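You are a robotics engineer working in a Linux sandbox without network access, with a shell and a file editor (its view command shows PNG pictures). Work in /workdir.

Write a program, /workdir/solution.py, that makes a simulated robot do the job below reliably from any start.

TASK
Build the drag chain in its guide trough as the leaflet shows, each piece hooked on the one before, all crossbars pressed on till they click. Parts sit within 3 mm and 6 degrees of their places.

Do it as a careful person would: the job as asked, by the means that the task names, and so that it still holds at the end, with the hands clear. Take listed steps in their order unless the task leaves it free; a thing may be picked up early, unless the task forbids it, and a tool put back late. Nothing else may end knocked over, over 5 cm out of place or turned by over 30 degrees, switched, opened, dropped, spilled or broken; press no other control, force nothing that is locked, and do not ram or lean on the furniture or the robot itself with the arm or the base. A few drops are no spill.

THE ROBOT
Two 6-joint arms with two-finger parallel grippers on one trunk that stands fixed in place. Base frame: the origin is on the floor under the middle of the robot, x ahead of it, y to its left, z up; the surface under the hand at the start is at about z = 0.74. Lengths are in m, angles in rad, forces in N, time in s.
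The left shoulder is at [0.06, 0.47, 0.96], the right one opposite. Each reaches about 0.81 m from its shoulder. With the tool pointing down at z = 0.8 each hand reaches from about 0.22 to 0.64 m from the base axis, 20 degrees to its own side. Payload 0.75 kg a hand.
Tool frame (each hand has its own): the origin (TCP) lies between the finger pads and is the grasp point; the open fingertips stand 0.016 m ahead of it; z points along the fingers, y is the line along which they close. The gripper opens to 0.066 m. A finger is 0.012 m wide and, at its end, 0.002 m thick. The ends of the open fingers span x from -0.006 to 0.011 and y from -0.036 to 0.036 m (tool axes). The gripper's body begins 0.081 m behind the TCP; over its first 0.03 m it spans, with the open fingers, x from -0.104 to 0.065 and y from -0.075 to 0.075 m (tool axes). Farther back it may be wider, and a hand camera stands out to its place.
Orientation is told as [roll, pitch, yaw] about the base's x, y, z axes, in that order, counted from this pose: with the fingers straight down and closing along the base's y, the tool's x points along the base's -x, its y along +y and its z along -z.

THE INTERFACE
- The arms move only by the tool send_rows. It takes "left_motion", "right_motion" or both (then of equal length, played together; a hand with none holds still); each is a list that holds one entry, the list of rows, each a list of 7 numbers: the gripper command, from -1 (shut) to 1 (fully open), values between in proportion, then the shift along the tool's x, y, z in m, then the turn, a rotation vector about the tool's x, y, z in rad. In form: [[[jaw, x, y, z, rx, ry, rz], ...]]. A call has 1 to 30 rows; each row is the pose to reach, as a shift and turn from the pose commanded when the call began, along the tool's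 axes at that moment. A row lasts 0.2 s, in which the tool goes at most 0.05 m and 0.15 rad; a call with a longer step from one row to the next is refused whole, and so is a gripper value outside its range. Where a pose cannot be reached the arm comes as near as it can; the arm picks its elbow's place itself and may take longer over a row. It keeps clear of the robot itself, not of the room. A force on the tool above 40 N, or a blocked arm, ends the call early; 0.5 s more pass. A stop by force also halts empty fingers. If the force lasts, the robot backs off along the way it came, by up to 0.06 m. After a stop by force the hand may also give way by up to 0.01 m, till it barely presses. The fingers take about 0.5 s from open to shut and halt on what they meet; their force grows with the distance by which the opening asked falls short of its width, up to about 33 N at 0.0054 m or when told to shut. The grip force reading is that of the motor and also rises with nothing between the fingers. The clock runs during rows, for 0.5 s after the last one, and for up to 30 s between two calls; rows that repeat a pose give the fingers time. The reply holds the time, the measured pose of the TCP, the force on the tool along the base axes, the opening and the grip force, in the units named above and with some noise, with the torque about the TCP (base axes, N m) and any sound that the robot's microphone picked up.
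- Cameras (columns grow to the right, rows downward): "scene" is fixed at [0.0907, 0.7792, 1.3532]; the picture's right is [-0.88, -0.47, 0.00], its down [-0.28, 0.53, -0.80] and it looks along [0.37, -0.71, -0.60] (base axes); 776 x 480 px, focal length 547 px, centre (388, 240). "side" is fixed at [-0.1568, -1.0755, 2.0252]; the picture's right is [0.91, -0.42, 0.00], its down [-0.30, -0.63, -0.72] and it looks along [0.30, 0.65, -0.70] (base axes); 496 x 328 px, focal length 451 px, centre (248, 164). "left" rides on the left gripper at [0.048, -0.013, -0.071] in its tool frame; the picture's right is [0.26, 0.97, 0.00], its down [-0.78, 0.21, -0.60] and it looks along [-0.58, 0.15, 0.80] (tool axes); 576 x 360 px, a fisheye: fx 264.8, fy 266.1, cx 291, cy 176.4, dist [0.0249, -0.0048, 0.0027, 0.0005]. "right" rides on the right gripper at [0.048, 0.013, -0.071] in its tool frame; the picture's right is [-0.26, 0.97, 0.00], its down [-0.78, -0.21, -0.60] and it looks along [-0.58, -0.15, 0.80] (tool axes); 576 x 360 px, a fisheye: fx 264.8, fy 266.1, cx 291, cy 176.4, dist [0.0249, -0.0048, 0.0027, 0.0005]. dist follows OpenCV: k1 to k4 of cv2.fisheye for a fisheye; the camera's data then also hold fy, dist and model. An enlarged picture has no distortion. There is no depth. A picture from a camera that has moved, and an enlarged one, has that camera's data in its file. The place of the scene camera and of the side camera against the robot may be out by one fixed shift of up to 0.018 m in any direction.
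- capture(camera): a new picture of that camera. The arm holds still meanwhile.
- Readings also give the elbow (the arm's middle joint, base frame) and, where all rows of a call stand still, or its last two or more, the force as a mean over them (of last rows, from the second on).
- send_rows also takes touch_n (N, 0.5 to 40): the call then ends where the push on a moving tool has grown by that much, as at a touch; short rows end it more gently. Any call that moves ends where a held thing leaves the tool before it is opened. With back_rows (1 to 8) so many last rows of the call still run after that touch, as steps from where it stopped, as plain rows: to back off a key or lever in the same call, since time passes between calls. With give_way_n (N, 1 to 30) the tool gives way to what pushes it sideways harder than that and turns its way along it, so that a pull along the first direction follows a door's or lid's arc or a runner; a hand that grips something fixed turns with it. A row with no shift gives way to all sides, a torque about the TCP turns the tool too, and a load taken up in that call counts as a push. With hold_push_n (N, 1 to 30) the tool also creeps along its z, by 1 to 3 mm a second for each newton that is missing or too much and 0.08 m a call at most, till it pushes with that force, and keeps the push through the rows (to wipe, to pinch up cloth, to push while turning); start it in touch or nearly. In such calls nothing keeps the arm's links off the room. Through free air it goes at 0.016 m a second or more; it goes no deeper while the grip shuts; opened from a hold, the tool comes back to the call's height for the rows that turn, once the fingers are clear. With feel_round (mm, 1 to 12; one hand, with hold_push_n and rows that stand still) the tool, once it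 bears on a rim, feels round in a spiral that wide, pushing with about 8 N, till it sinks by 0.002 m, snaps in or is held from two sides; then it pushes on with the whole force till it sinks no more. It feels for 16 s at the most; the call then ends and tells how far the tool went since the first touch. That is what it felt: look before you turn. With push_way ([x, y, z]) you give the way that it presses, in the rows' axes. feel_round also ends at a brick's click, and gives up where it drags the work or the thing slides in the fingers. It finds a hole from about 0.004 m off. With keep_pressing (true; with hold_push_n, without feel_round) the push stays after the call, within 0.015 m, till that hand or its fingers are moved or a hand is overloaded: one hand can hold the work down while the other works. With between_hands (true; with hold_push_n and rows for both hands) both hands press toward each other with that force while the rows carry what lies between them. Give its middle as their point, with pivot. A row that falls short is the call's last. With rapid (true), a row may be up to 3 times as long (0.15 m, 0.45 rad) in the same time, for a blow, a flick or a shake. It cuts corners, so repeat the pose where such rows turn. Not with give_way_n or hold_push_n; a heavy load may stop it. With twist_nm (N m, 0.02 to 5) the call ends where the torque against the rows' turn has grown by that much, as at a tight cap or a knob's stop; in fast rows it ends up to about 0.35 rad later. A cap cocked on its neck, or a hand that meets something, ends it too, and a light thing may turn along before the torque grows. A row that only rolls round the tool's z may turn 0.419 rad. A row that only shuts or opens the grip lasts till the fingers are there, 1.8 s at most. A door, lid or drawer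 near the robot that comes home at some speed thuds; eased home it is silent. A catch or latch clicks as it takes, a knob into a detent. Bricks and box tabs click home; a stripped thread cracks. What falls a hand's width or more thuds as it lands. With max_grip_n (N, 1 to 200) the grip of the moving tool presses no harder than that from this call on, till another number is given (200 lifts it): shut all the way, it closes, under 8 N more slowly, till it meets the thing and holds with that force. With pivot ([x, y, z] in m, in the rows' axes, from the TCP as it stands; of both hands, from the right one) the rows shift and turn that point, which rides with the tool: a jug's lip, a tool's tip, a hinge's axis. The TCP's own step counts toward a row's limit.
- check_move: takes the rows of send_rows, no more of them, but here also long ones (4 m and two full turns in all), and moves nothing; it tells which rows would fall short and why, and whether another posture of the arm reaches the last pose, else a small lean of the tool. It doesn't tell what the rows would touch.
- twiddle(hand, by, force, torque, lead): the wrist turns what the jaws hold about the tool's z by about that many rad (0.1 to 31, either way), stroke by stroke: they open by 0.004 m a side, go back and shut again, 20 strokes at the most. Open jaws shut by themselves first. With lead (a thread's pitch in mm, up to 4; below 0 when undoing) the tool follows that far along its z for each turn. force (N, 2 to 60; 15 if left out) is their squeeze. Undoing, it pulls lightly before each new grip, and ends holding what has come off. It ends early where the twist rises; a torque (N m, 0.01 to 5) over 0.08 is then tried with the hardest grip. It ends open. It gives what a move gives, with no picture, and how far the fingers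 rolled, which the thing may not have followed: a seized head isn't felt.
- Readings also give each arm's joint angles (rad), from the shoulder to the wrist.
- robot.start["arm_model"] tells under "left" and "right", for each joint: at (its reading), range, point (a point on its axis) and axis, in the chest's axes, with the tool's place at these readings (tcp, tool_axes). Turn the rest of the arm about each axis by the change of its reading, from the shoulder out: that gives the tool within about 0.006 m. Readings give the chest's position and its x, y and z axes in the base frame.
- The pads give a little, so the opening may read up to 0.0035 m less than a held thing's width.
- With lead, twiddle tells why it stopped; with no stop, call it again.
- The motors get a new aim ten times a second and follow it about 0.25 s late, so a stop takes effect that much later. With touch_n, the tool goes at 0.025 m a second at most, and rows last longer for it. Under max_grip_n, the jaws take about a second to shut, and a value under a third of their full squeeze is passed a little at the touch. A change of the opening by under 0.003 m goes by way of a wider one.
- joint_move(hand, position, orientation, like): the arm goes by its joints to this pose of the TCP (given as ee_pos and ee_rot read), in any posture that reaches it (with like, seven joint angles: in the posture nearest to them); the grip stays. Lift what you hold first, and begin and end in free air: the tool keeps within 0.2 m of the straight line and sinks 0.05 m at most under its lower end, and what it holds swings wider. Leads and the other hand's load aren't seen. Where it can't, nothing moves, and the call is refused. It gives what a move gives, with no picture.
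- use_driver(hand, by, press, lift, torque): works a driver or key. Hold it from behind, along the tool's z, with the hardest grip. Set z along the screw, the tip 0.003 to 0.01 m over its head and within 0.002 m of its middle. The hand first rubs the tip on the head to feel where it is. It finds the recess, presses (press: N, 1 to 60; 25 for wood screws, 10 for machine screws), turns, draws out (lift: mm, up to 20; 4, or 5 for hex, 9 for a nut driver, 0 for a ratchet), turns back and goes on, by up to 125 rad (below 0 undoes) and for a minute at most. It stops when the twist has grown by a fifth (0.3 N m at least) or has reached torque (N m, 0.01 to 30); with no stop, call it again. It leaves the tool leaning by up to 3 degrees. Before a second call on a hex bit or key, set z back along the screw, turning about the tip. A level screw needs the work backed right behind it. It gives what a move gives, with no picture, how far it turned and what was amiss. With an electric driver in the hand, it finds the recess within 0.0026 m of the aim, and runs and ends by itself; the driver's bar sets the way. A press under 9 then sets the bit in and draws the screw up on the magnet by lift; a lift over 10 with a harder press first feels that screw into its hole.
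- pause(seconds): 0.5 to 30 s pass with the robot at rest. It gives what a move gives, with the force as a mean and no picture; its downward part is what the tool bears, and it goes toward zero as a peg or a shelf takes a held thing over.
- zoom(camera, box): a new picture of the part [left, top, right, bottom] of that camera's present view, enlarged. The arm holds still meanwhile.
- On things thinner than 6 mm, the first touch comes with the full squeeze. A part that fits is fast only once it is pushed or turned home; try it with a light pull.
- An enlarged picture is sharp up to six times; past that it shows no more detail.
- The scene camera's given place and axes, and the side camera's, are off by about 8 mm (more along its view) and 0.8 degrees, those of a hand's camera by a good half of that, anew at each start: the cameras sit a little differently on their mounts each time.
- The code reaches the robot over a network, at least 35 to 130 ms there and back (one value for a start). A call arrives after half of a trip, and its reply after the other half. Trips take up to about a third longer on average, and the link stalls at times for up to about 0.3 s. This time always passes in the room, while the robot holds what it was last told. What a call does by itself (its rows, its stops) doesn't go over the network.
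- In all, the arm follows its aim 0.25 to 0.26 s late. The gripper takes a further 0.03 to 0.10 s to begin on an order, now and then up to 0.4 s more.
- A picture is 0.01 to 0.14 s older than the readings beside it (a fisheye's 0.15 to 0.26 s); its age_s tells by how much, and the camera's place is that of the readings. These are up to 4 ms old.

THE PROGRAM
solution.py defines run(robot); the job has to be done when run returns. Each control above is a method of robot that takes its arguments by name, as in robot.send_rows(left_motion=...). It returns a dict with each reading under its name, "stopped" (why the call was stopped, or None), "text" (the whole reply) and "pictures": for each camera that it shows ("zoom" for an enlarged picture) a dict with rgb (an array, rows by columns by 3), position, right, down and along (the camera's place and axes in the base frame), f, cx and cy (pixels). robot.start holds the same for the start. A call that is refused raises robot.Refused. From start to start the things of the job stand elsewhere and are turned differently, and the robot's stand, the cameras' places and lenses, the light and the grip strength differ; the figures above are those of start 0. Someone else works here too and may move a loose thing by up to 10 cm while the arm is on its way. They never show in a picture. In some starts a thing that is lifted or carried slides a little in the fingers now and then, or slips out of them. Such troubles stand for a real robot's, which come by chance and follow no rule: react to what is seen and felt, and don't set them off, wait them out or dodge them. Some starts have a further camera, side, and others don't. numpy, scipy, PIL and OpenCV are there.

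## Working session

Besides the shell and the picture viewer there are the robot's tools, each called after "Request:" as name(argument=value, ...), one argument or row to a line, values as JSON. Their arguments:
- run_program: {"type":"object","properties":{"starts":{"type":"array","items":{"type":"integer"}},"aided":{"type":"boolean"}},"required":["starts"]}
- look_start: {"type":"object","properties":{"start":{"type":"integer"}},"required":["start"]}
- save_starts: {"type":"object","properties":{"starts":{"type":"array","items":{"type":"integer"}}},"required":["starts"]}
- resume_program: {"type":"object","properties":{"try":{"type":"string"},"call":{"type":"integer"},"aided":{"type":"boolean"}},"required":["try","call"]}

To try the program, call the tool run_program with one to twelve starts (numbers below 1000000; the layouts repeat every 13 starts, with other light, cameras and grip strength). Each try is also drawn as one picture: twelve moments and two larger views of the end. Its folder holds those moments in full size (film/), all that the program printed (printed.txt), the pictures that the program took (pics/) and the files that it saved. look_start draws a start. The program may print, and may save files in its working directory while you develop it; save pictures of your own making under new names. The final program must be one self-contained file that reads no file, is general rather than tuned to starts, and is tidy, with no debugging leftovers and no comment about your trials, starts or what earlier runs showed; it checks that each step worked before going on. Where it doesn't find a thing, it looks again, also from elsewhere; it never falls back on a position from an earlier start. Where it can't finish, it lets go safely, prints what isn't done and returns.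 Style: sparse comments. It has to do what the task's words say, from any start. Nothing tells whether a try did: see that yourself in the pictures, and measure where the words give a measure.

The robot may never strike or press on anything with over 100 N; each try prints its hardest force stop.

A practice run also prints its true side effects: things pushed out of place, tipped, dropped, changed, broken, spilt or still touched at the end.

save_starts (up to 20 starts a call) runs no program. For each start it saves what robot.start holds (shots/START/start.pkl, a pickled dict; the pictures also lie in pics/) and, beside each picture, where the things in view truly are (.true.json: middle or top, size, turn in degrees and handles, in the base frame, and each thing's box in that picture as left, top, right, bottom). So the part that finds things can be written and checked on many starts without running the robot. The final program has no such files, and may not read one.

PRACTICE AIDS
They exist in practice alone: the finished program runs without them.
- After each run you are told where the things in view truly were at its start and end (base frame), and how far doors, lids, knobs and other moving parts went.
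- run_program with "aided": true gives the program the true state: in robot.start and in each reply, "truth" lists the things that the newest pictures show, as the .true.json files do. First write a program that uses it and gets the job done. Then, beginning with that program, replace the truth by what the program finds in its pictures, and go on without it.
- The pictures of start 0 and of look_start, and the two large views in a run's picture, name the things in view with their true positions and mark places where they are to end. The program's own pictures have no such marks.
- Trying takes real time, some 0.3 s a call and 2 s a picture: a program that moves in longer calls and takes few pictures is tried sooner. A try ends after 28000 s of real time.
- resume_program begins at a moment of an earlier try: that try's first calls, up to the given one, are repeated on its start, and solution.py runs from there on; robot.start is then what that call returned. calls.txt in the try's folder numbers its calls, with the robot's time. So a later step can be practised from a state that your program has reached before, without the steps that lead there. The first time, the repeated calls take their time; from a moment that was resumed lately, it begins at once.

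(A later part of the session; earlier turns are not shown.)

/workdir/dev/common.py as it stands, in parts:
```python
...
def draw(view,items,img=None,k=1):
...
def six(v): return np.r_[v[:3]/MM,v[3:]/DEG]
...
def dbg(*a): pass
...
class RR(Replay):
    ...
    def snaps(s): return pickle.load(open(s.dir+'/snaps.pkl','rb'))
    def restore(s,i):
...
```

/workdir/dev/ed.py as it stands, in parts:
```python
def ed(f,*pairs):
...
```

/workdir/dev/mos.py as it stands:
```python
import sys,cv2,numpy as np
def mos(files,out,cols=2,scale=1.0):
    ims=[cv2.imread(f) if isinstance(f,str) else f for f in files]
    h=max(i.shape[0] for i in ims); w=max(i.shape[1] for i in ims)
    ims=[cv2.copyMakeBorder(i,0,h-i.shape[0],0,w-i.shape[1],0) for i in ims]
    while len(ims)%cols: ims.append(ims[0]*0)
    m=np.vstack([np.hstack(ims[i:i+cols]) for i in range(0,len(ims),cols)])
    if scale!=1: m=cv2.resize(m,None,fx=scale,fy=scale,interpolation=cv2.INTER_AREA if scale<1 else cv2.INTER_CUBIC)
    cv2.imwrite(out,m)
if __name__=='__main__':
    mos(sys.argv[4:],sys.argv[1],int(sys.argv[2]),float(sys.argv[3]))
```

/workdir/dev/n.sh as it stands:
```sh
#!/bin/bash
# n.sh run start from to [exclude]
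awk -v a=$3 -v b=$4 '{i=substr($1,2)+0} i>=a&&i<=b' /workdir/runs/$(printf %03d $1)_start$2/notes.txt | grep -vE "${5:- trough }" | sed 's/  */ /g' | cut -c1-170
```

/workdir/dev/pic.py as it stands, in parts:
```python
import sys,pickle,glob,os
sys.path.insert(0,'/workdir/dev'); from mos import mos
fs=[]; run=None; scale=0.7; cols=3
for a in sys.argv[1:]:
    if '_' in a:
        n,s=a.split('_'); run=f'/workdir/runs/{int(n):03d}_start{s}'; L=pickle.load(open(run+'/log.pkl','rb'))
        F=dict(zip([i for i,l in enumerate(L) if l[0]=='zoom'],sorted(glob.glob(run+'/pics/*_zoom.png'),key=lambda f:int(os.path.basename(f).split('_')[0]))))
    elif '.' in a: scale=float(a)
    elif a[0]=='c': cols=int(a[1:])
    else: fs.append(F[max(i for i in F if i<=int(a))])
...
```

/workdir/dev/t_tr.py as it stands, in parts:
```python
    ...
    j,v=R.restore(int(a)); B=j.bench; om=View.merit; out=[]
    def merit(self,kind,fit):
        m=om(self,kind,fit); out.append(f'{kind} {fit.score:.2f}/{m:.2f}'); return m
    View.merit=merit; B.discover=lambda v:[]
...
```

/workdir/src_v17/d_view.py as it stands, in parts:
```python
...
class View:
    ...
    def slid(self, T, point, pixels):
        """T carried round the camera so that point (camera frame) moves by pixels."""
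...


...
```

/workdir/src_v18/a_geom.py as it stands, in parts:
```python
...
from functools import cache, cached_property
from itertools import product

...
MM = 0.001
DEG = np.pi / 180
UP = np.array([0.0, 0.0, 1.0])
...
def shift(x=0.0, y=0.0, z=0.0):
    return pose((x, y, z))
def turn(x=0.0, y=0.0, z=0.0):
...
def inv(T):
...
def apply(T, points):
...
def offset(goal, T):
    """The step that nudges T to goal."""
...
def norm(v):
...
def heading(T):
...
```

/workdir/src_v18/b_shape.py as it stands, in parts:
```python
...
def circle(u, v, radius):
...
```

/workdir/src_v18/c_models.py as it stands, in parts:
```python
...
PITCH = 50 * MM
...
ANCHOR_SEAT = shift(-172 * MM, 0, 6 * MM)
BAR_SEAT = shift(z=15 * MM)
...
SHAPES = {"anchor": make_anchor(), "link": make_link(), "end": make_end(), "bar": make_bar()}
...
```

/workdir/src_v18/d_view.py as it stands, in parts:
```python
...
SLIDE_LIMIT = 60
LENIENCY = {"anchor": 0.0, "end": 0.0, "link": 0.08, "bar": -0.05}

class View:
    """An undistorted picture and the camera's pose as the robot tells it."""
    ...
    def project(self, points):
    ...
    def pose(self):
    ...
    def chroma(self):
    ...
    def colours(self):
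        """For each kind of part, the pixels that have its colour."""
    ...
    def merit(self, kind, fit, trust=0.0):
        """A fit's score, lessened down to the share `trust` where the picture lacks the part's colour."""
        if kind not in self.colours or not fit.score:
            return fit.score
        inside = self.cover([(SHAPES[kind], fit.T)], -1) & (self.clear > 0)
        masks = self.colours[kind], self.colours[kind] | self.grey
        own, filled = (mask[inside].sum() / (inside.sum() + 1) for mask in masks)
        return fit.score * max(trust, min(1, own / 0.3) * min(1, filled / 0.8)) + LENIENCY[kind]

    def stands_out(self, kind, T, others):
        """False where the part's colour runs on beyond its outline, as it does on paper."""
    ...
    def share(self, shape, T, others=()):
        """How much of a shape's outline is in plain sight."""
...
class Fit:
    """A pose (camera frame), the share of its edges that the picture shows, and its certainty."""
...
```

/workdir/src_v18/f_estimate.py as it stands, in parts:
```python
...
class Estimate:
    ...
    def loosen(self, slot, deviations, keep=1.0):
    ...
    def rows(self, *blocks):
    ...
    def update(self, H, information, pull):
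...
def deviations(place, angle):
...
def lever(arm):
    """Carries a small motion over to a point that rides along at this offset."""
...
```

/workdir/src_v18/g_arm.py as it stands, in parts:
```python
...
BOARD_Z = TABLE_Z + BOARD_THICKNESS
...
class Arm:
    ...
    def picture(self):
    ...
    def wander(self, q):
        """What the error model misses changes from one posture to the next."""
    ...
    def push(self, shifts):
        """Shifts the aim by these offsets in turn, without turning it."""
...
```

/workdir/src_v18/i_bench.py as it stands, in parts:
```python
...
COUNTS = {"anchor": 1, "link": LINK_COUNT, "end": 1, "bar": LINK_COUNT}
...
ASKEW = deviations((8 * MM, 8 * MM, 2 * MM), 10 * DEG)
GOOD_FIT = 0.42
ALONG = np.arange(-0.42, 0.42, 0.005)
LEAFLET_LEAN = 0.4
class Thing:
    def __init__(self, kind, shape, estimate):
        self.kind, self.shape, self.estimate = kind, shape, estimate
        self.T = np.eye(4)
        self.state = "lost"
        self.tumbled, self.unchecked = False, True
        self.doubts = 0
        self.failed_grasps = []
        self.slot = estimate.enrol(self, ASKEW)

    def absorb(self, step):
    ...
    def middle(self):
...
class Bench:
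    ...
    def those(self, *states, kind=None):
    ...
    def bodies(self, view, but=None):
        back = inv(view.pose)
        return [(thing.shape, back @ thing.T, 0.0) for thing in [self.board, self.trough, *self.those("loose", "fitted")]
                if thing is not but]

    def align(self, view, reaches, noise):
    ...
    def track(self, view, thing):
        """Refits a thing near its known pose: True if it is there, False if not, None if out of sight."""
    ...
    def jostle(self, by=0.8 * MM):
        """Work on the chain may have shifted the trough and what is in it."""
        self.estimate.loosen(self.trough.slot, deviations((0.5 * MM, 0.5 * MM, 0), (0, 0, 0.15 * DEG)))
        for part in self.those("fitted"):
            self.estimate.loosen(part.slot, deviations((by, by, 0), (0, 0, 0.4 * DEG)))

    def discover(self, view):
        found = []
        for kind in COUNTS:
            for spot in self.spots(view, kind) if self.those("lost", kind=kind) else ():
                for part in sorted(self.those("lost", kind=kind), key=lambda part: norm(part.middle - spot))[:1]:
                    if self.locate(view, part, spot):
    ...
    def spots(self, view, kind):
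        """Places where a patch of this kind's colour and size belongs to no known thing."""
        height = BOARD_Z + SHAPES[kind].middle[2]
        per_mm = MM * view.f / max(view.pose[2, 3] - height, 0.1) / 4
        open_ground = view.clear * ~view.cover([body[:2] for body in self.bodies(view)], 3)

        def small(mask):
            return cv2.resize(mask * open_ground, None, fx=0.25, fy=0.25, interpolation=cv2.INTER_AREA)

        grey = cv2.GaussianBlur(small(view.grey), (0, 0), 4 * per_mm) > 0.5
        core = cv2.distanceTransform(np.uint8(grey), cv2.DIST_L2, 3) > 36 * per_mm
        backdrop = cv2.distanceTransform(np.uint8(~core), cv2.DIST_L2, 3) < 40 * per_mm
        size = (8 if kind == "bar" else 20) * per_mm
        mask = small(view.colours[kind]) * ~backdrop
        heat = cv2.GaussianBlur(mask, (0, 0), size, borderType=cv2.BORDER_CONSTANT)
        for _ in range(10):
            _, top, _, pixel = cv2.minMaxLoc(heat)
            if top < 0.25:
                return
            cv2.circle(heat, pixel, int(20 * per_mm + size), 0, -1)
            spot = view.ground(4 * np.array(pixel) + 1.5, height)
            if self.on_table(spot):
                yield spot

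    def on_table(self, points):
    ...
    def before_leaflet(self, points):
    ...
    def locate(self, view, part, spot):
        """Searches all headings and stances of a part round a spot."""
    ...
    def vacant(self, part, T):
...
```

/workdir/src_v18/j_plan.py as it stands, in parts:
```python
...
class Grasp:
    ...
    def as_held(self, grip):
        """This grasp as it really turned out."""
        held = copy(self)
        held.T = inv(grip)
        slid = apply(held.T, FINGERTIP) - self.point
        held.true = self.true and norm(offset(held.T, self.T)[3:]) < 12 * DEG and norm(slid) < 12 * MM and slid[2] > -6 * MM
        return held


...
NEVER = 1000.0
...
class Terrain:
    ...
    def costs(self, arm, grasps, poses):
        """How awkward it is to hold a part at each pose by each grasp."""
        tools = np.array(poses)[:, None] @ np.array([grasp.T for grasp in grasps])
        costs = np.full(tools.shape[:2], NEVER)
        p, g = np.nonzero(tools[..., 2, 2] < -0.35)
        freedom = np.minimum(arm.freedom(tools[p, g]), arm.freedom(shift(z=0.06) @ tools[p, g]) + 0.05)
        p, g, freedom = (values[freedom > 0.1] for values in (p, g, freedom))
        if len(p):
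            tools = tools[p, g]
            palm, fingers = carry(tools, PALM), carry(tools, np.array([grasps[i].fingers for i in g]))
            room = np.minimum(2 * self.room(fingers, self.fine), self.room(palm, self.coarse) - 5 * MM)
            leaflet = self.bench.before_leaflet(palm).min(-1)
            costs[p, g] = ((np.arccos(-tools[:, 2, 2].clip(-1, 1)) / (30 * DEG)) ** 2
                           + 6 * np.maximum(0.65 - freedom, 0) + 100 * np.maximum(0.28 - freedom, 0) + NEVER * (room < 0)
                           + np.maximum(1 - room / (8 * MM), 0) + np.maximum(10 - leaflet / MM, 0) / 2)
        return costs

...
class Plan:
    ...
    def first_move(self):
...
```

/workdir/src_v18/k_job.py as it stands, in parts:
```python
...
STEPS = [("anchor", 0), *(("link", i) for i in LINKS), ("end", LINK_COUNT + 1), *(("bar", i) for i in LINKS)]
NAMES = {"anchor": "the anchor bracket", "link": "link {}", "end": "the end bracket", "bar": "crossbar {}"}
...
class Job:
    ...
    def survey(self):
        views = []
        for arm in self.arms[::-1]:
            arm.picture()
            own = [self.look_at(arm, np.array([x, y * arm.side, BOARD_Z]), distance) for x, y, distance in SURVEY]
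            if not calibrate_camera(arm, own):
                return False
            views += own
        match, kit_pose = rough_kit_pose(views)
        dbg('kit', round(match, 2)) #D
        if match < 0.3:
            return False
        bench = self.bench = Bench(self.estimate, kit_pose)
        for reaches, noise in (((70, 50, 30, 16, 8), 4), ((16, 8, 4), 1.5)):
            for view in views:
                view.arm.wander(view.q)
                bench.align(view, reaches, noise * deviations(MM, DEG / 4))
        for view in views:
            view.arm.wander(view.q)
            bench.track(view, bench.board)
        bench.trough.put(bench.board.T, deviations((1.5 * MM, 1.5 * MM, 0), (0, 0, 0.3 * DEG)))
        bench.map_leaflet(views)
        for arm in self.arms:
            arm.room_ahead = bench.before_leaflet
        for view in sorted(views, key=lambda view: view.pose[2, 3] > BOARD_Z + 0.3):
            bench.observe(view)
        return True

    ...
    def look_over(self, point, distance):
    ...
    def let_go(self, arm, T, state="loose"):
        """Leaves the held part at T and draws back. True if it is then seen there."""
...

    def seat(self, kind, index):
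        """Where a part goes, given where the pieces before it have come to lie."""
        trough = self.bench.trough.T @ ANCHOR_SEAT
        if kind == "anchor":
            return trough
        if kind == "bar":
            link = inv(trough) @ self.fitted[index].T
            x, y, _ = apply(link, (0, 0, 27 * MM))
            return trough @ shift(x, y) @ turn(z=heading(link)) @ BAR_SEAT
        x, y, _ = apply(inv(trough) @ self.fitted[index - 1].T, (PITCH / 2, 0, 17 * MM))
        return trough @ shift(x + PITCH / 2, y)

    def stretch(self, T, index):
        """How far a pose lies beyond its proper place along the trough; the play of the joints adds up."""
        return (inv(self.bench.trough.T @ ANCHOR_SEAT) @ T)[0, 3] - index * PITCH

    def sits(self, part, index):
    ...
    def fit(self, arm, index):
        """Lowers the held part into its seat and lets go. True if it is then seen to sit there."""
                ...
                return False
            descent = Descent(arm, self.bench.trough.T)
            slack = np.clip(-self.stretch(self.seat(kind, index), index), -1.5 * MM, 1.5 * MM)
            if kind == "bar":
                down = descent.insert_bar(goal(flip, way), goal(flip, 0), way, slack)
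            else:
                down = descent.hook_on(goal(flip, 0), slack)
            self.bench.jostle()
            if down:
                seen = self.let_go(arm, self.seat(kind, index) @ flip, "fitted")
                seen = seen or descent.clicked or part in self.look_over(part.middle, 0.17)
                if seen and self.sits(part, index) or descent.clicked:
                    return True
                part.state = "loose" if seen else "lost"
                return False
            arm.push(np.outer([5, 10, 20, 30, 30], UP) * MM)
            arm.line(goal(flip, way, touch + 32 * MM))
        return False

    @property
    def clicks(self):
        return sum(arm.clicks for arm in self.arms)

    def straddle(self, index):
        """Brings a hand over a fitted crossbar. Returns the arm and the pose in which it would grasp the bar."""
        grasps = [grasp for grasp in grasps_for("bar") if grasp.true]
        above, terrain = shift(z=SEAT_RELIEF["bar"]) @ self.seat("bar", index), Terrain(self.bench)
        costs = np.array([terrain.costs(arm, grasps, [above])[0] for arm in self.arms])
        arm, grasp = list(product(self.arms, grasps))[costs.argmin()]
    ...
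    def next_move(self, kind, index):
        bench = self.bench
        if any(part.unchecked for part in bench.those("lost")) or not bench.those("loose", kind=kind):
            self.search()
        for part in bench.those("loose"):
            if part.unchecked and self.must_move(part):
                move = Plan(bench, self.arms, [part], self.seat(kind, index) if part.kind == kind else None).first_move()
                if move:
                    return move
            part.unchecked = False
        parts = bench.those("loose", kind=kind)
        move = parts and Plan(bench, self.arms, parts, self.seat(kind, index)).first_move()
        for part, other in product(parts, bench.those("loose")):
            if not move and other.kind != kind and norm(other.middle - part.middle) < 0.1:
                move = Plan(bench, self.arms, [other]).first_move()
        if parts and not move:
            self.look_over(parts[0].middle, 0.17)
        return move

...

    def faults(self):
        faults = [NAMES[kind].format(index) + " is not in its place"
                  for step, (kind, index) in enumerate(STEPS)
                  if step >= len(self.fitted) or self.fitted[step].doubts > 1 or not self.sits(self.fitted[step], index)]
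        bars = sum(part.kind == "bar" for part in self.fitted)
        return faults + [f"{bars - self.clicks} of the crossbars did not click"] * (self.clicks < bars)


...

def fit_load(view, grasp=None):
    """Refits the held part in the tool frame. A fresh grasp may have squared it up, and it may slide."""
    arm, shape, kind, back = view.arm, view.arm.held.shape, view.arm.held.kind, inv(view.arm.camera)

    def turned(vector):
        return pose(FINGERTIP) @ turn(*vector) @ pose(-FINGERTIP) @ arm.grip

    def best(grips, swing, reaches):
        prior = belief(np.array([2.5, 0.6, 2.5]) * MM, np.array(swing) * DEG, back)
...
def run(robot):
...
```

```bash
cd /workdir && dev/n.sh 18 149 0 541 "sink|trough|hover|load|gap| at |found|sweep|right$|line" | cut -c1-130; dev/n.sh 18 149 519 550
```

```text
[16] fingers right 0.81
[33] fingers left 0.9
[33] kit 0.59
[33] MOVE anchor 0 left 9.5 [531.7 -26.8 767.5] [-36 0 17] w56 f[0.0 0.0 180.0] p30 y0 r-7
[43] put down [497.0 151.1 750.0]
[54] PARKED loose [2.8 0.1 0.7 0.1 -0.2 5.7]
[54] MOVE anchor 0 left 0.0 [500.4 152.6 767.7] [-19 0 17] w56 f[0.0 0.0 0.0] p0 y0 r0
[82] FITTED anchor 0 [0.3 -0.6 0.3 -0.2 0.1 -0.2] [0.3 -0.6 0.3] 0
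[82] MOVE link 1 left 0.9 [427.4 197.7 767.5] [-5 0 17] w56 f[0.0 0.0 180.0] p10 y0 r0
[114] FITTED link 1 [-0.4 0.0 0.4 -0.4 0.1 0.1] [48.8 0.9 0.4] 0
[114] MOVE link 2 right 0.3 [293.8 -461.3 765.8] [-5 0 17] w56 f[0.0 0.0 0.0] p10 y0 r0
[145] FITTED link 2 [0.2 -0.1 1.1 -0.2 -0.1 -0.0] [99.5 1.2 1.1] 0
[145] MOVE link 3 right 0.3 [581.1 -445.0 764.2] [-5 0 17] w56 f[0.0 0.0 0.0] p-10 y0 r0
[176] FITTED link 3 [0.1 -0.2 0.5 -0.4 -0.1 0.1] [148.3 1.3 0.5] 0
[176] MOVE link 4 right 0.3 [277.0 -292.1 767.5] [-5 0 17] w56 f[0.0 0.0 0.0] p-10 y0 r0
[207] FITTED link 4 [0.3 -0.2 0.4 -0.3 -0.0 -0.2] [199.8 1.1 0.4] 0
[207] MOVE link 5 left 3.2 [301.5 151.1 766.6] [-5 0 17] w56 f[0.0 0.0 180.0] p10 y0 r0
[220] put down [303.2 -56.4 750.0]
[229] PARKED loose [-2.1 2.2 0.8 0.1 0.5 -0.5]
[229] MOVE link 5 right 0.0 [301.3 -54.2 767.8] [-5 0 17] w56 f[0.0 0.0 0.0] p0 y0 r0
[261] FITTED link 5 [-0.0 -0.1 0.8 -0.2 -0.1 -0.1] [250.5 1.2 0.8] 0
[261] MOVE link 6 left 3.7 [559.7 228.8 768.1] [-5 0 17] w56 f[0.0 0.0 0.0] p-10 y0 r0
[273] put down [340.5 47.8 750.0]
[281] PARKED loose [0.3 4.1 0.8 0.4 -0.1 -1.1]
[281] MOVE link 6 right 0.6 [340.7 51.8 767.8] [-5 0 17] w56 f[0.0 0.0 0.0] p-10 y0 r0
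[314] FITTED link 6 [0.4 -0.0 0.7 -0.3 0.0 -0.0] [300.3 1.2 0.7] 0
[314] MOVE end 7 right 1.1 [557.5 -123.5 767.3] [ 4 0 17] w56 f[0.0 0.0 0.0] p20 y0 r0
[350] FITTED end 7 [0.4 -0.2 1.0 -0.8 -0.5 0.1] [352.7 0.7 1.0] 0
[350] MOVE bar 1 left 0.8 [422.7 278.2 755.6] [ 0 0 13] w13 f[0.0 0.0 90.0] p20 y0 r0
[362] slid? 0.48 0.48 [-0.3 0.2 -3.9 -3.3 -8.7 1.6]
[384] FITTED bar 1 [-1.3 -0.1 0.6 -0.7 -4.0 -0.1] [50.1 -0.3 15.6] 1
[384] MOVE bar 2 right 0.3 [315.4 -4.1 761.1] [ 0 0 13] w13 f[-0.0 -0.0 -90.0] p0 y0 r0
[418] FITTED bar 2 [0.4 0.3 1.7 0.8 -0.3 -0.3] [100.3 -0.4 16.7] 2
[418] MOVE bar 3 right 0.0 [504.6 -368.8 760.9] [ 0 0 13] w13 f[0.0 0.0 90.0] p0 y0 r0
[429] slid? 0.54 0.58 [-1.0 0.2 1.8 -2.2 -1.2 -0.3]
[451] FITTED bar 3 [0.3 0.5 2.1 1.4 0.2 -0.6] [150.7 -0.3 17.1] 3
[451] MOVE bar 4 right 0.5 [364.1 -471.2 760.5] [ 0 0 13] w13 f[0.0 0.0 90.0] p10 y0 r0
[469] slid? 0.52 0.55 [0.6 -0.4 -0.2 1.4 -0.9 0.0]
[485] FITTED bar 4 [0.1 -0.3 1.1 -2.4 -0.8 -0.4] [201.6 0.1 16.1] 4
[485] MOVE bar 5 right 4.0 [372.7 -237.8 761.0] [0.0 0.0 14.0] w56 f[0.0 0.0 0.0] p0 y0 r0
[488] DOUBT link [434.2 -198.3 773.7] 1
[497] slid? 0.54 0.55 [-3.4 -0.8 -10.0 -1.6 -26.5 -0.7]
[497] put down [327.4 -56.8 750.0]
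[506] PARKED loose [0.1 -1.9 1.3 1.2 -0.1 0.4]
[506] MOVE bar 5 right 0.0 [327.4 -59.0 761.8] [ 0 0 13] w13 f[0.0 0.0 90.0] p0 y0 r0
[520] load 0.63 [0.1 0.3 -0.8 -0.3 -0.2 0.1] 0.0121
[522] load 0.6 [-0.2 0.0 0.5 -0.3 -0.3 -0.0] 0.0121
[522] line -1 [-0.5 1.2 -12.8 -0.4 0.2 0.0]
[522] sink 0 [1.0 0.6 33.8] [0.0 0.0 0.0] 0
[523] sink 0 [1.3 0.2 30.3] [0.7 -0.1 -0.3] 0
[524] sink 0 [2.7 0.5 25.8] [0.9 -0.2 0.1] 0
[525] sink 0 [3.1 0.3 22.9] [-0.4 -0.3 -0.3] 0
[526] sink 0 [3.8 1.2 19.7] [-0.2 -0.5 1.3] 0
[527] sink 0 [3.0 1.8 19.0] [-0.3 -0.5 8.0] 0
[528] sink 1 [2.3 -0.4 15.4] [0.3 -1.3 4.2] 0
[529] sink 2 [1.9 -0.6 13.6] [-1.5 0.3 4.6] 0
[530] sink 3 [2.8 0.5 12.2] [-2.4 1.1 6.4] 0
[531] sink 1 [3.3 0.3 12.1] [-0.9 0.2 5.0] 0
[532] sink 2 [2.9 1.1 10.6] [-2.2 1.4 7.5] 0
[532] sweep
[532] sink 2 [2.9 1.1 10.6] [-2.2 1.4 7.5] 0
[533] sink 2 [2.9 1.1 10.6] [-1.1 0.1 6.9] 0
[534] sink 2 [2.8 1.0 10.6] [-0.3 -0.5 5.2] 0
[535] sink 2 [2.2 0.9 10.4] [2.0 -0.9 5.3] 0
[536] sink 2 [1.3 1.1 10.4] [1.7 -1.0 5.0] 0
[537] sink 2 [0.4 1.1 10.0] [2.8 0.1 4.1] 0
[538] sink 2 [-1.5 1.5 9.4] [4.4 -2.0 6.6] 0
[539] sink 2 [-2.6 1.0 9.2] [4.1 -0.9 5.3] 0
[540] sink 2 [-4.3 1.3 9.5] [4.2 -1.1 6.1] 0
[541] right
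[542] sink 2 [-1.5 -0.0 8.5] [-0.9 3.8 3.6] 0
[543] sink 2 [-1.8 -0.7 8.1] [-1.6 2.5 5.7] 0
[544] sink 2 [-2.0 -0.6 7.8] [0.6 1.1 7.6] 0
[545] sink 2 [-1.8 -0.4 6.7] [1.0 -0.0 7.4] 0
[546] sink 2 [-1.9 0.1 6.2] [2.2 -2.1 13.2] 0
[547] sink 2 [-2.4 0.8 6.1] [1.8 -1.3 17.6] 0
```

```bash
cd /workdir && python3 dev/pic.py 18_153 256 258 261 263 265 270 0.55
```

```text
(no output)
```

View /workdir/pics/m0.png

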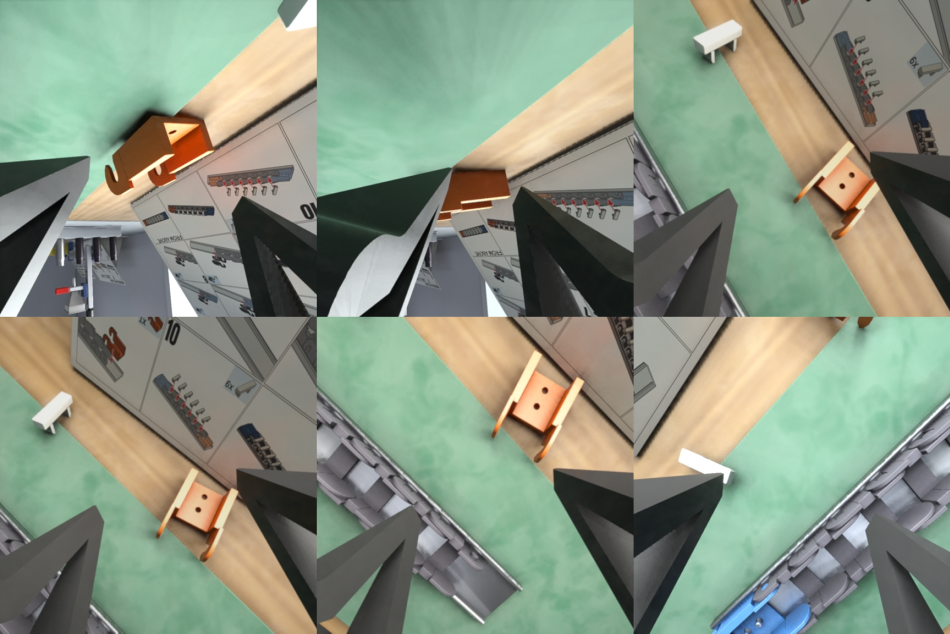

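```bash
cd /workdir && cat > dev/t_miss.py <<'E'
exec(open('/workdir/dev/common.py').read())
R=RR(sys.argv[1]); kind=sys.argv[2]; spot=np.array([float(x) for x in sys.argv[3].split(',')]); ims=[]
for c in sys.argv[4:]:
    j,v=R.restore(int(c)); B=j.bench
    B.track(v,B.board); B.track(v,B.trough)
    part=B.those('lost',kind=kind)[0]
    print(c,'spots',[s[:2] for s in B.spots(v,kind)],'on_table',B.on_table(spot),'leaf',B.before_leaflet(spot))
    om=View.merit; out=[]
    def merit(self,kind,fit,trust=0):
        m=om(self,kind,fit,trust); out.append((round(fit.score,2),round(m,2),fit.T)); return m
    View.merit=merit
    ok=B.locate(v,part,np.r_[spot[:2],BOARD_Z+SHAPES[kind].middle[2]]); View.merit=om
    out.sort(key=first)
    img=None
    if out:
        s,m,T=out[-1]; others=B.bodies(v,part)
        print('  ',ok,s,m,'share',round(v.share(part.shape,T,others),2),'vacant',B.vacant(part,v.pose@T),'stands',v.stands_out(kind,T,others),apply(v.pose@T,part.shape.middle)*1000)
        img=draw(v,[(part.shape,T)])
    ims+=[draw(v,[],img),np.uint8(np.dstack([v.colours[kind]]*3))*255]
os.remove('/workdir/pics/m0.png'); mos(ims,'/workdir/pics/m0.png',4,.45)
E
python3 dev/t_miss.py 18_153 end .655,-.059,.761 261 265
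```

```text
261 spots [] on_table True leaf 0.10151696009741712
   False 0.64 0.26 share 0.91 vacant True stands True [656.95 -58.9  762.16]
265 spots [] on_table True leaf 0.10152886647342768
   False 0.54 0.19 share 1.0 vacant True stands True [653.69 -58.71 763.9 ]
```

View /workdir/pics/m0.png

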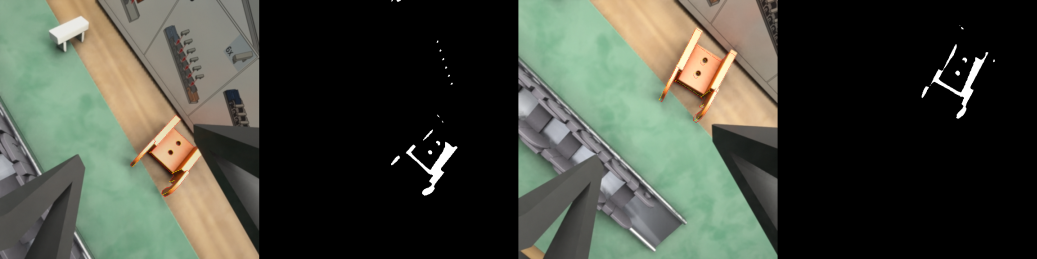

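```bash
cd /workdir && nproc && cat > dev/t_col.py <<'E'
exec(open('/workdir/dev/common.py').read())
from multiprocessing import Pool
cv2.setNumThreads(1)
def one(run):
    R=RR(run); out=[]
    for c in sorted(R.snaps)[:100]:
        j,v=R.restore(c); B=j.bench
        if v.arm.held is not None or v.pose[2,3]<BOARD_Z+.11: continue
        v.arm.wander(v.q); B.track(v,B.board); B.track(v,B.trough)
        for p in B.those('loose'):
            T=inv(v.pose)@p.T; o=B.bodies(v,p)
            if v.share(p.shape,T,o)<.8 or not B.track(v,p): continue
            T=inv(v.pose)@p.T; m=v.merit(p.kind,Fit(T,1.0))-LENIENCY[p.kind]
            p.state='lost'; sp=[s for s in B.spots(v,p.kind)]; hit=any(norm(s-p.middle)<.025 for s in sp)
            p.state='loose'
            out.append((run.split('start')[1],c,p.kind,m,hit,v.stands_out(p.kind,T,o),len(sp)))
    return out
runs=sorted(glob.glob('/workdir/runs/01[78]_start*'))
with Pool() as P: res=sum(P.map(one,runs,1),[])
for kind in COUNTS:
    r=[x for x in res if x[2]==kind]
    print(kind,len(r),'colour<.8: %.2f'%np.mean([x[3]<.8 for x in r]),'nospot %.2f'%np.mean([not x[4] for x in r]),'nostand %.2f'%np.mean([not x[5] for x in r]),'spots %.1f'%np.mean([x[6] for x in r]))
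    bad={}
    for x in r: bad.setdefault(x[0],[]).append(x[3]<.8 or not x[4] or not x[5])
    print('   ',' '.join(f'{k}:{sum(b)}/{len(b)}' for k,b in bad.items() if sum(b)))
pickle.dump(res,open('/tmp/col.pkl','wb'))
E
time OMP_NUM_THREADS=1 python3 dev/t_col.py
python3 - <<'E'
exec(open('/workdir/dev/common.py').read())
R=RR('18_153'); j,v=R.restore(265); 
for n,(x,y) in dict(floor=(420,135),floor2=(385,170),wall=(455,150),wall2=(385,95),wood=(470,220),wood2=(340,60),board=(250,200)).items(): print(n,v.rgb[y,x],v.chroma[y,x])
j,v=R.restore(258); print(v.rgb[180,500],v.chroma[180,500])
E
```

```text
2
anchor 60 colour<.8: 0.00 nospot 0.15 nostand 0.00 spots 4.8
    116:2/4 117:1/2 133:1/5 135:1/1 142:3/5 143:1/2
link 356 colour<.8: 0.01 nospot 0.03 nostand 0.00 spots 1.8
    111:1/23 112:1/21 116:1/18 119:1/27 133:1/17 134:1/15 135:1/20 142:2/19 150:1/16 151:2/24
end 60 colour<.8: 0.10 nospot 0.27 nostand 0.00 spots 3.1
    111:1/3 114:1/5 115:1/7 117:2/4 119:1/1 133:2/4 134:2/2 135:4/6 139:1/5 142:1/2 145:1/1 150:1/3 151:2/2
bar 636 colour<.8: 0.01 nospot 0.10 nostand 0.01 spots 2.1
    110:5/43 111:3/36 114:4/37 115:4/29 116:3/31 117:11/36 119:5/33 133:3/25 134:4/33 135:7/30 139:1/20 142:1/38 143:5/31 145:3/29 149:7/42 150:2/27 151:1/28 153:2/46
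floor [189 122  82] [-0.21 -0.18]
floor2 [255 221 174] [-0.07 -0.11]
wall [255 244 198] [-0.02 -0.1 ]
wall2 [254 244 198] [-0.02 -0.1 ]
wood [211 175 139] [-0.09 -0.11]
wood2 [221 186 141] [-0.09 -0.13]
board [142 189 155] [ 0.13 -0.09]
[245 224 183] [-0.05 -0.1 ]
real	1m24.253s
user	2m34.303s
sys	0m3.742s
```

```bash
cd /workdir && cat > dev/t_col2.py <<'E'
exec(open('/workdir/dev/common.py').read())
res=pickle.load(open('/tmp/col.pkl','rb')); ims=[]
for kind,n in (('anchor',6),('end',8),('bar',10)):
    r=[x for x in res if x[2]==kind and not x[4]]; r=r[::max(1,len(r)//n)][:n]
    for x in r:
        R=RR(glob.glob(f'/workdir/runs/01[78]_start{x[0]}')[0]); j,v=R.restore(x[1]); B=j.bench
        v.arm.wander(v.q); B.track(v,B.board); B.track(v,B.trough)
        for p in B.those('loose',kind=kind):
            if v.share(p.shape,inv(v.pose)@p.T,B.bodies(v,p))<.8 or not B.track(v,p): continue
            p.state='lost'; sp=list(B.spots(v,kind)); p.state='loose'
            d=min([norm(s-p.middle) for s in sp],default=1)
            if d<.025: continue
            c=np.int32(v.project(apply(inv(v.pose),p.middle))); h=int(.055*v.f/norm(p.middle-v.pose[:3,3]))
            im=v.rgb[...,::-1].copy(); im2=im//3; im2[v.colours[kind]]=255
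            for s in sp: cv2.circle(im2,np.int32(v.project(apply(inv(v.pose),s))),6,(0,0,255),-1)
            t=[cv2.resize(cv2.getRectSubPix(i,(2*h,2*h),tuple(map(float,c))),(100,100)) for i in(im,im2)]
            ims.append(np.hstack(t)); print(kind,x[0],x[1],round(d*1000),end='; ')
            break
while len(ims)%5: ims.append(ims[0]*0)
cv2.imwrite('/workdir/pics/m0.png',np.vstack([np.hstack(ims[i:i+5]) for i in range(0,len(ims),5)]))
E
rm pics/m0.png; python3 dev/t_col2.py
```

```text
anchor 116 37 29; anchor 116 54 28; anchor 117 38 25; anchor 133 57 25; anchor 135 36 29; anchor 142 37 38; end 111 323 1000; end 115 343 1000; end 117 269 30; end 133 293 1000; end 134 304 33; end 135 65 1000; end 135 332 26; end 145 368 1000; bar 110 159 1000; bar 111 352 1000; bar 115 319 1000; bar 117 60 1000; bar 117 251 325; bar 119 170 1000; bar 134 332 1000; bar 135 365 287; bar 143 192 1000; bar 149 180 89; 
```

View /workdir/pics/m0.png

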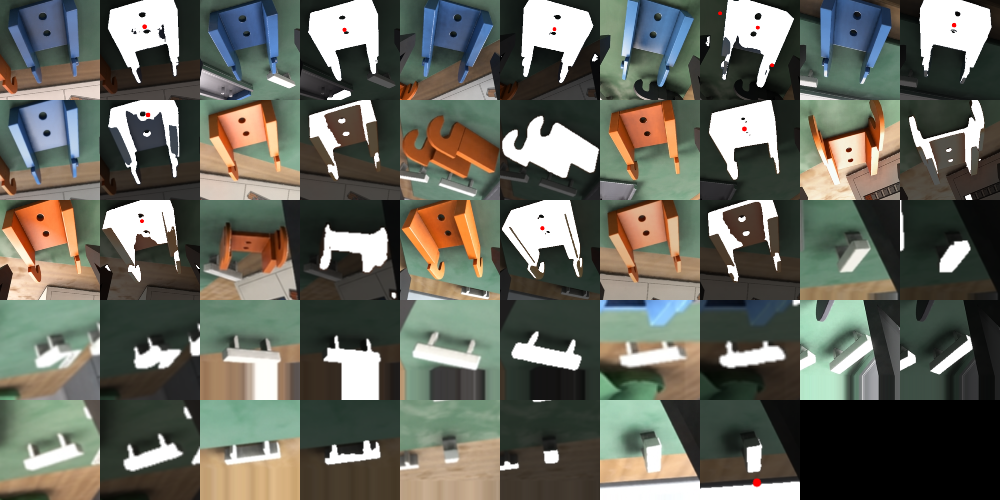

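```bash
cd /workdir && cat > /tmp/e.py <<'E'
exec(open('/workdir/dev/ed.py').read())
ed('d_view.py',
'''LENIENCY = {''','''COLOUR_SHARE = {"anchor": 0.25, "end": 0.08, "link": 0.3, "bar": 0.3}
LENIENCY = {''',
'''        masks = self.colours[kind], self.colours[kind] | self.grey
''','''        pale = self.chroma.sum(2) < -0.07 if kind == "end" else self.grey
        masks = self.colours[kind], self.colours[kind] | pale
''','min(1, own / 0.3)','min(1, own / COLOUR_SHARE[kind])')
ed('i_bench.py','if top < 0.25:','if top < 0.8 * COLOUR_SHARE[kind]:')
E
python3 /tmp/e.py; python3 dev/t_miss.py 18_153 end .655,-.059,.761 261 263 265
sed -i 's/def merit(self,kind,fit):/def merit(self,kind,fit,t=0):/; s/m=om(self,kind,fit);/m=om(self,kind,fit,t);/' dev/t_tr.py; python3 dev/t_tr.py 18_149 522 576 1.2
```

```text
261 spots [array([ 0.66, -0.07]), array([ 0.62, -0.1 ]), array([ 0.63, -0.04]), array([ 0.68, -0.04])] on_table True leaf 0.10151696009741712
   True 0.66 0.66 share 0.91 vacant True stands True [657.06 -58.92 761.78]
263 spots [array([ 0.66, -0.07]), array([ 0.63, -0.1 ]), array([ 0.63, -0.05]), array([0.74, 0.15]), array([ 0.7 , -0.06])] on_table True leaf 0.10152492728827422
   True 0.67 0.67 share 0.99 vacant True stands True [657.23 -59.06 762.32]
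265 spots [array([ 0.66, -0.07]), array([ 0.64, -0.05]), array([ 0.69, -0.06]), array([ 0.63, -0.09]), array([ 0.67, -0.04])] on_table True leaf 0.10152886647342768
   True 0.65 0.65 share 1.0 vacant True stands True [657.41 -58.12 762.94]
522 ['bar 0.65/0.60', 'trough 0.73/0.73', 'bar 0.68/0.63', 'link 0.61/0.69', 'link 0.29/0.37', 'link 0.63/0.71', 'end 0.70/0.70']
576 ['bar 0.67/0.62', 'trough 0.71/0.71', 'bar 0.65/0.60', 'link 0.56/0.64', 'link 0.28/0.36', 'link 0.61/0.69', 'end 0.68/0.68']
```

View /workdir/pics/m0.png

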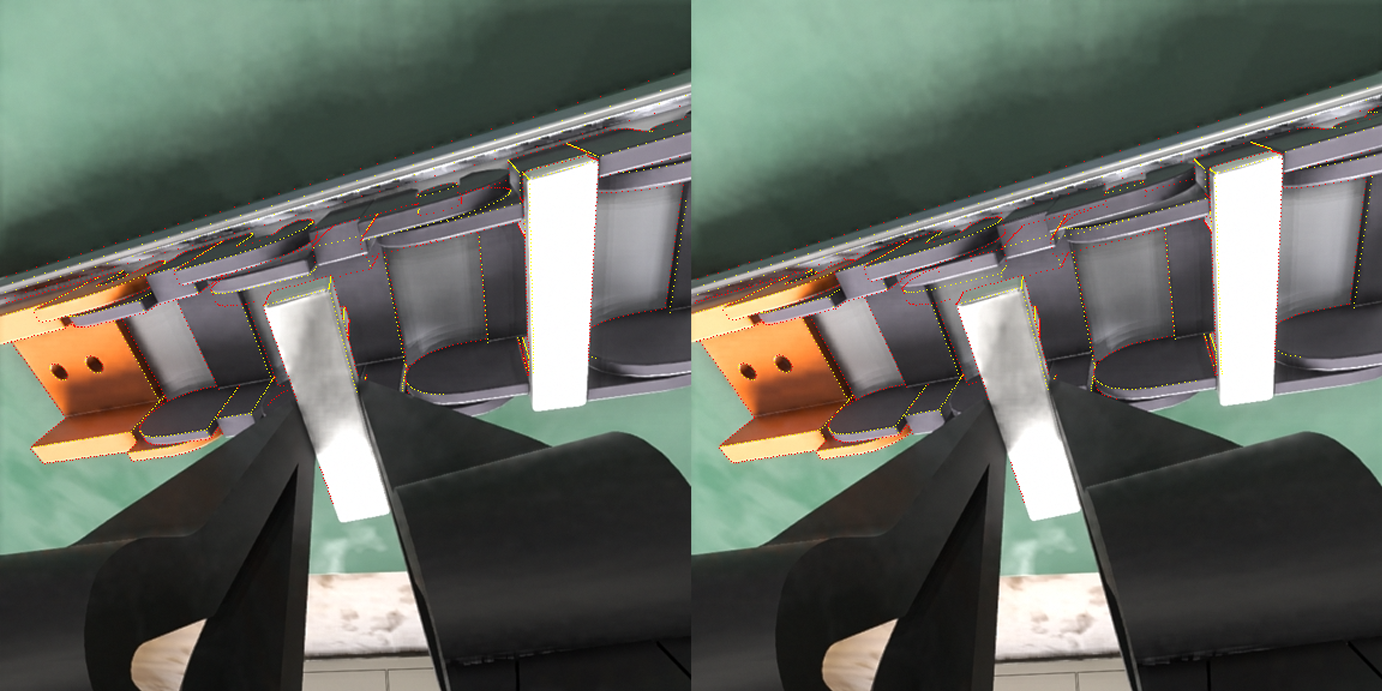

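```bash
cd /workdir && cat > dev/t_jump.py <<'E'
exec(open('/workdir/dev/common.py').read())
for run in sorted(glob.glob(f'/workdir/runs/{sys.argv[1]}_start*')):
    S=pickle.load(open(run+'/snaps.pkl','rb')); last={}; out=[]; ys=[]
    for c in sorted(S):
        s=S[c]; F=inv(s['things'][1][0]@ANCHOR_SEAT)
        for i,k in enumerate(s['chain']):
            T=F@s['things'][2+k][0]; p=apply(T,(0,0,.027 if i<8 else .016))/MM
            if i in last and norm(p-last[i])>2: out.append(f'{c}:#{i} y{last[i][1]:.1f}>{p[1]:.1f} dx{p[0]-last[i][0]:.1f} dz{p[2]-last[i][2]:.1f}')
            last[i]=p
            if i<8: ys.append(p[1])
    print(run.split('start')[1],'y %.1f..%.1f'%(min(ys),max(ys)),'; '.join(out[:5]))
E
python3 dev/t_jump.py '01[78]'
```

```text
110 y -1.8..0.8 415:#7 y-0.5>-0.9 dx-2.4 dz-0.3; 589:#7 y-0.7>0.2 dx-1.9 dz-0.0
111 y -2.0..0.6 505:#7 y-0.2>-0.4 dx-2.7 dz0.0; 587:#4 y-1.1>-0.6 dx2.3 dz-0.0; 587:#5 y-1.2>-0.9 dx2.7 dz-0.0; 589:#1 y-1.3>-1.0 dx2.0 dz-0.0; 589:#8 y-0.8>-1.2 dx2.7 dz0.1
112 y -2.0..0.9 497:#6 y-0.6>-0.7 dx3.0 dz0.0
114 y -1.4..0.6 604:#7 y-0.5>-0.5 dx2.4 dz-0.1
115 y -1.7..0.8 
116 y -1.9..0.7 568:#0 y-0.2>-0.8 dx2.3 dz0.0; 568:#1 y-0.6>-1.0 dx2.1 dz0.0
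117 y -2.0..1.0 410:#6 y-0.9>-0.8 dx-2.5 dz0.0; 410:#7 y-1.2>-0.9 dx-2.3 dz-0.1; 441:#10 y0.4>-1.5 dx1.0 dz-0.2; 443:#7 y-0.7>-0.3 dx2.4 dz-0.1; 548:#5 y-0.9>-0.7 dx2.1 dz0.0
119 y -1.1..1.1 358:#5 y-0.6>0.1 dx2.2 dz-0.1; 574:#7 y0.2>-0.6 dx-1.9 dz-0.0; 645:#7 y0.1>-0.5 dx2.8 dz0.1
131 y -2.0..1.8 301:#2 y-1.1>0.9 dx-0.1 dz-0.0; 330:#1 y0.9>1.6 dx2.1 dz-0.0; 330:#2 y1.0>1.8 dx2.4 dz-0.0; 330:#3 y0.8>1.7 dx2.0 dz0.0; 530:#2 y-0.6>-0.1 dx2.2 dz0.0
133 y -1.3..1.5 384:#1 y-0.3>0.7 dx1.8 dz-0.0; 384:#2 y-0.4>0.6 dx2.0 dz-0.0
134 y -1.3..1.8 512:#6 y-0.2>-0.6 dx2.2 dz-0.0; 547:#3 y-0.1>-1.2 dx1.9 dz0.0; 547:#5 y-0.2>-1.1 dx1.9 dz0.0
135 y -1.2..1.3 516:#7 y0.1>-0.1 dx3.2 dz-0.0; 595:#5 y-0.1>-0.6 dx2.3 dz-0.0; 595:#6 y0.3>-0.5 dx2.5 dz0.0; 595:#7 y0.3>0.2 dx2.4 dz0.0
139 y -2.2..1.9 188:#3 y0.1>0.3 dx-2.2 dz0.1; 571:#12 y-2.6>-1.0 dx0.6 dz-1.2
142 y -1.4..1.3 286:#0 y0.5>0.0 dx2.2 dz0.0; 607:#9 y-1.9>-0.0 dx0.9 dz-0.1; 652:#10 y-0.6>-0.3 dx-2.0 dz0.0; 654:#11 y-0.4>-0.7 dx-2.3 dz0.0
143 y -2.6..1.6 553:#6 y-0.8>-1.3 dx2.0 dz0.0; 553:#7 y-0.8>-1.1 dx2.0 dz0.0; 555:#2 y-1.1>-0.4 dx2.1 dz0.0; 574:#3 y-0.2>-1.1 dx1.9 dz0.0; 574:#4 y-0.1>-1.5 dx1.7 dz0.0
145 y -2.1..2.1 567:#7 y1.7>0.6 dx-1.8 dz-0.1; 637:#7 y-0.1>-1.0 dx2.6 dz0.0
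149 y -1.4..5.2 320:#2 y1.3>0.8 dx2.0 dz-0.0; 388:#0 y1.5>-0.1 dx-1.4 dz0.0; 388:#2 y1.5>-0.3 dx-1.8 dz0.0; 916:#5 y4.4>1.6 dx1.5 dz-0.0; 918:#5 y1.6>-0.3 dx-1.2 dz0.0
150 y -1.4..1.7 299:#3 y-0.1>0.1 dx2.2 dz-0.0; 346:#2 y0.6>0.4 dx2.6 dz0.0; 346:#4 y0.1>-0.6 dx2.5 dz-0.0; 492:#7 y0.7>1.5 dx-3.0 dz-0.0; 528:#5 y1.1>0.4 dx-2.1 dz0.0
151 y -1.4..1.3 409:#5 y-1.2>0.2 dx-1.8 dz0.0; 409:#6 y-1.2>0.5 dx-2.3 dz-0.1; 642:#11 y-0.9>-1.1 dx-2.4 dz-0.2
153 y -2.3..1.4 
```

```bash
cd /workdir && cat > /tmp/e.py <<'E'
exec(open('/workdir/dev/ed.py').read())
ed('i_bench.py',
'GOOD_FIT = 0.42\n','PLAY = deviations((MM, MM, 10 * MM), (10 * DEG, 10 * DEG, DEG))\nGOOD_FIT = 0.42\n',
'        self.failed_grasps = []\n','        self.failed_grasps = []\n        self.carrier = self.mount = None\n',
'''        """Work on the chain may have shifted the trough and what is in it."""''',
'''        """Work on the chain may have shifted the trough and what is in it, each part within its play."""''',
'''            self.estimate.loosen(part.slot, deviations((by, by, 0), (0, 0, 0.4 * DEG)))
''','''            self.estimate.loosen(part.slot, deviations((by, by, 0), (0, 0, 0.4 * DEG)))
        for part in self.those("fitted"):
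            seat = part.carrier.T @ part.mount
            carried = lever(seat[:3, 3] - part.carrier.T[:3, 3])
            H = self.estimate.rows((part.slot, np.eye(6)), (part.carrier.slot, -carried))
            self.estimate.update(H, np.diag(PLAY ** -2), offset(seat, part.T) / PLAY ** 2)
''',
'''        return [(thing.shape, back @ thing.T, 0.0) for thing in [self.board, self.trough, *self.those("loose", "fitted")]
                if thing is not but]
''','''        things = [self.board, self.trough, *self.those("loose", "fitted")]
        return [(thing.shape, back @ thing.T, 0.0) for thing in things if thing is not but]
''')
ed('k_job.py',
('    def seat(self, kind, index):','    def stretch('),
'''    def mounting(self, kind, index):
        """What a part is fitted to, and its pose on that."""
        if kind == "anchor":
            return self.bench.trough, ANCHOR_SEAT
        return (self.fitted[index], BAR_SEAT) if kind == "bar" else (self.fitted[index - 1], shift(PITCH))

    def seat(self, kind, index):
        """Where a part goes, given where the pieces before it have come to lie."""
        trough = self.bench.trough.T @ ANCHOR_SEAT
        if kind == "anchor":
            return trough
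        carrier = inv(trough) @ self.mounting(kind, index)[0].T
        if kind == "bar":
            x, y, _ = apply(carrier, (0, 0, 27 * MM))
            return trough @ shift(x, y) @ turn(z=heading(carrier)) @ BAR_SEAT
        x, y, _ = apply(carrier, (PITCH / 2, 0, 17 * MM))
        return trough @ shift(x + PITCH / 2, y)

''',
('''            if down:
''','            arm.push(np.outer([5, 10, 20, 30, 30], UP) * MM)'),
'''            if descent.clicked or down and held_firm(arm):
                return self.leave(arm, index, flip, descent.clicked)
''',
'''    @property
    def clicks(self):''','''    def leave(self, arm, index, flip, clicked):
        """Lets go of a part in its seat. True if it has clicked or is seen to sit there."""
        part = arm.held
        part.carrier, mount = self.mounting(part.kind, index)
        part.mount = mount @ flip
        seen = self.let_go(arm, self.seat(part.kind, index) @ flip, "fitted")
        seen = seen or clicked or part in self.look_over(part.middle, 0.17)
        if seen and self.sits(part, index) or clicked:
            return True
        part.state = "loose" if seen else "lost"
        return False

    @property
    def clicks(self):''',
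'''def fit_load(view, grasp=None):''','''def held_firm(arm):
    """False if the part has given way in the fingers since the last picture."""
    before = arm.grip
    fit_load(arm.picture())
    slip = offset(arm.grip, before)
    dbg('firm', arm.held.kind, six(slip)) #D
    return norm(slip[:3]) < 5 * MM and norm(slip[3:]) < 7 * DEG


def fit_load(view, grasp=None):''',
'''        bench = self.bench
        if any(part.unchecked''','''        bench, seat = self.bench, self.seat(kind, index)
        if any(part.unchecked''',
'self.seat(kind, index) if part.kind == kind else None','seat if part.kind == kind else None',
'parts, self.seat(kind, index)).first_move()','parts, seat).first_move()',
('    def faults(self):','        bars = sum('),
'''    def faults(self):
        faults = [NAMES[kind].format(index) + " is not in its place"
                  for (kind, index), part in zip_longest(STEPS, self.fitted)
                  if part is None or part.doubts > 1 or not self.sits(part, index)]
''')
ed('a_geom.py','import product','import product, zip_longest')
ed('j_plan.py',
'''        held.true = self.true and norm(offset(held.T, self.T)[3:]) < 12 * DEG and norm(slid) < 12 * MM and slid[2] > -6 * MM
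''','''        turned = norm(offset(held.T, self.T)[3:])
        held.true = self.true and turned < 12 * DEG and norm(slid) < 12 * MM and slid[2] > -6 * MM
''',
'''** 2
                           + 6 * np.maximum(0.65 - freedom, 0) + 100 * np.maximum(0.28 - freedom, 0) + NEVER * (room < 0)
''','''** 2 + NEVER * (room < 0)
                           + 6 * np.maximum(0.65 - freedom, 0) + 100 * np.maximum(0.28 - freedom, 0)
''')
E
python3 /tmp/e.py; python3 dev/build.py hook; cat dev/t_plan.py; dev/n.sh 18 131 225 240 sink;  dev/n.sh 18 151 374 386 sink
```

```text
exec(open('/workdir/dev/common.py').read())
for a in sys.argv[1:]:
    R=RR(a); j,v=R.restore(min(R.snaps)); n=[0]; t0=time.time(); s=int(a.split('_')[1]); print(s,'layout',s%13,'lost',[p.kind for p in j.bench.those('lost')])
    def co(m,index=None):
        n[0]+=1; c,stop=m.plan.onward(m.arm,m.grasp)
        if m.cost>7 or stop is not None: print('  ',m.part.kind,index,round(m.cost,1),m.part.middle,m.arm.name[0],m.grasp.name.split(']',1)[1].replace(' ','')[:40],None if stop is None else (stop[:2,3],round(float(stop[2,2]),1)))
        if stop is None: m.part.T=j.seat(m.part.kind,index); m.part.state='fitted'; return True
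        m.part.T=stop; m.part.unchecked=True
    j.carry_out=co; j.survey=lambda:1; j.straighten=lambda:1; j.search=lambda:0; j.look_over=lambda *a:0
    try: j.build_=0; j.secure_bars=lambda:1; j.build()
    except KeyError as e: print('  STUCK',e)
    print('  moves',n,'time',round(time.time()-t0))
[225] hover loose [-0.1 -0.0 -0.2 0.0 0.1 0.1] [2.6 -0.7 -0.2 -0.2 -0.1 -0.1]
[227] hover loose [-0.1 0.0 -0.3 0.1 0.2 0.1] [1.8 2.3 -1.6 0.1 0.0 -0.1]
[236] at 6.9 [2.9 2.1 5.8 0.7 -0.7 -0.2]
[237] gap 0.0552 [2.9 1.2 -0.3]
[239] load 0.62 [-1.9 -0.2 -0.3 0.2 -0.4 0.2] 0.0552
[374] hover loose [-0.2 0.0 0.2 0.3 0.0 0.1] [2.0 0.5 1.7 0.2 -0.6 0.1]
[382] at 5.2 [2.1 0.4 4.6 0.2 -0.7 0.2]
[383] gap 0.0553 [4.8 1.8 1.8]
[385] load 0.62 [1.3 -0.3 -0.8 1.0 -0.2 1.5] 0.0553
```

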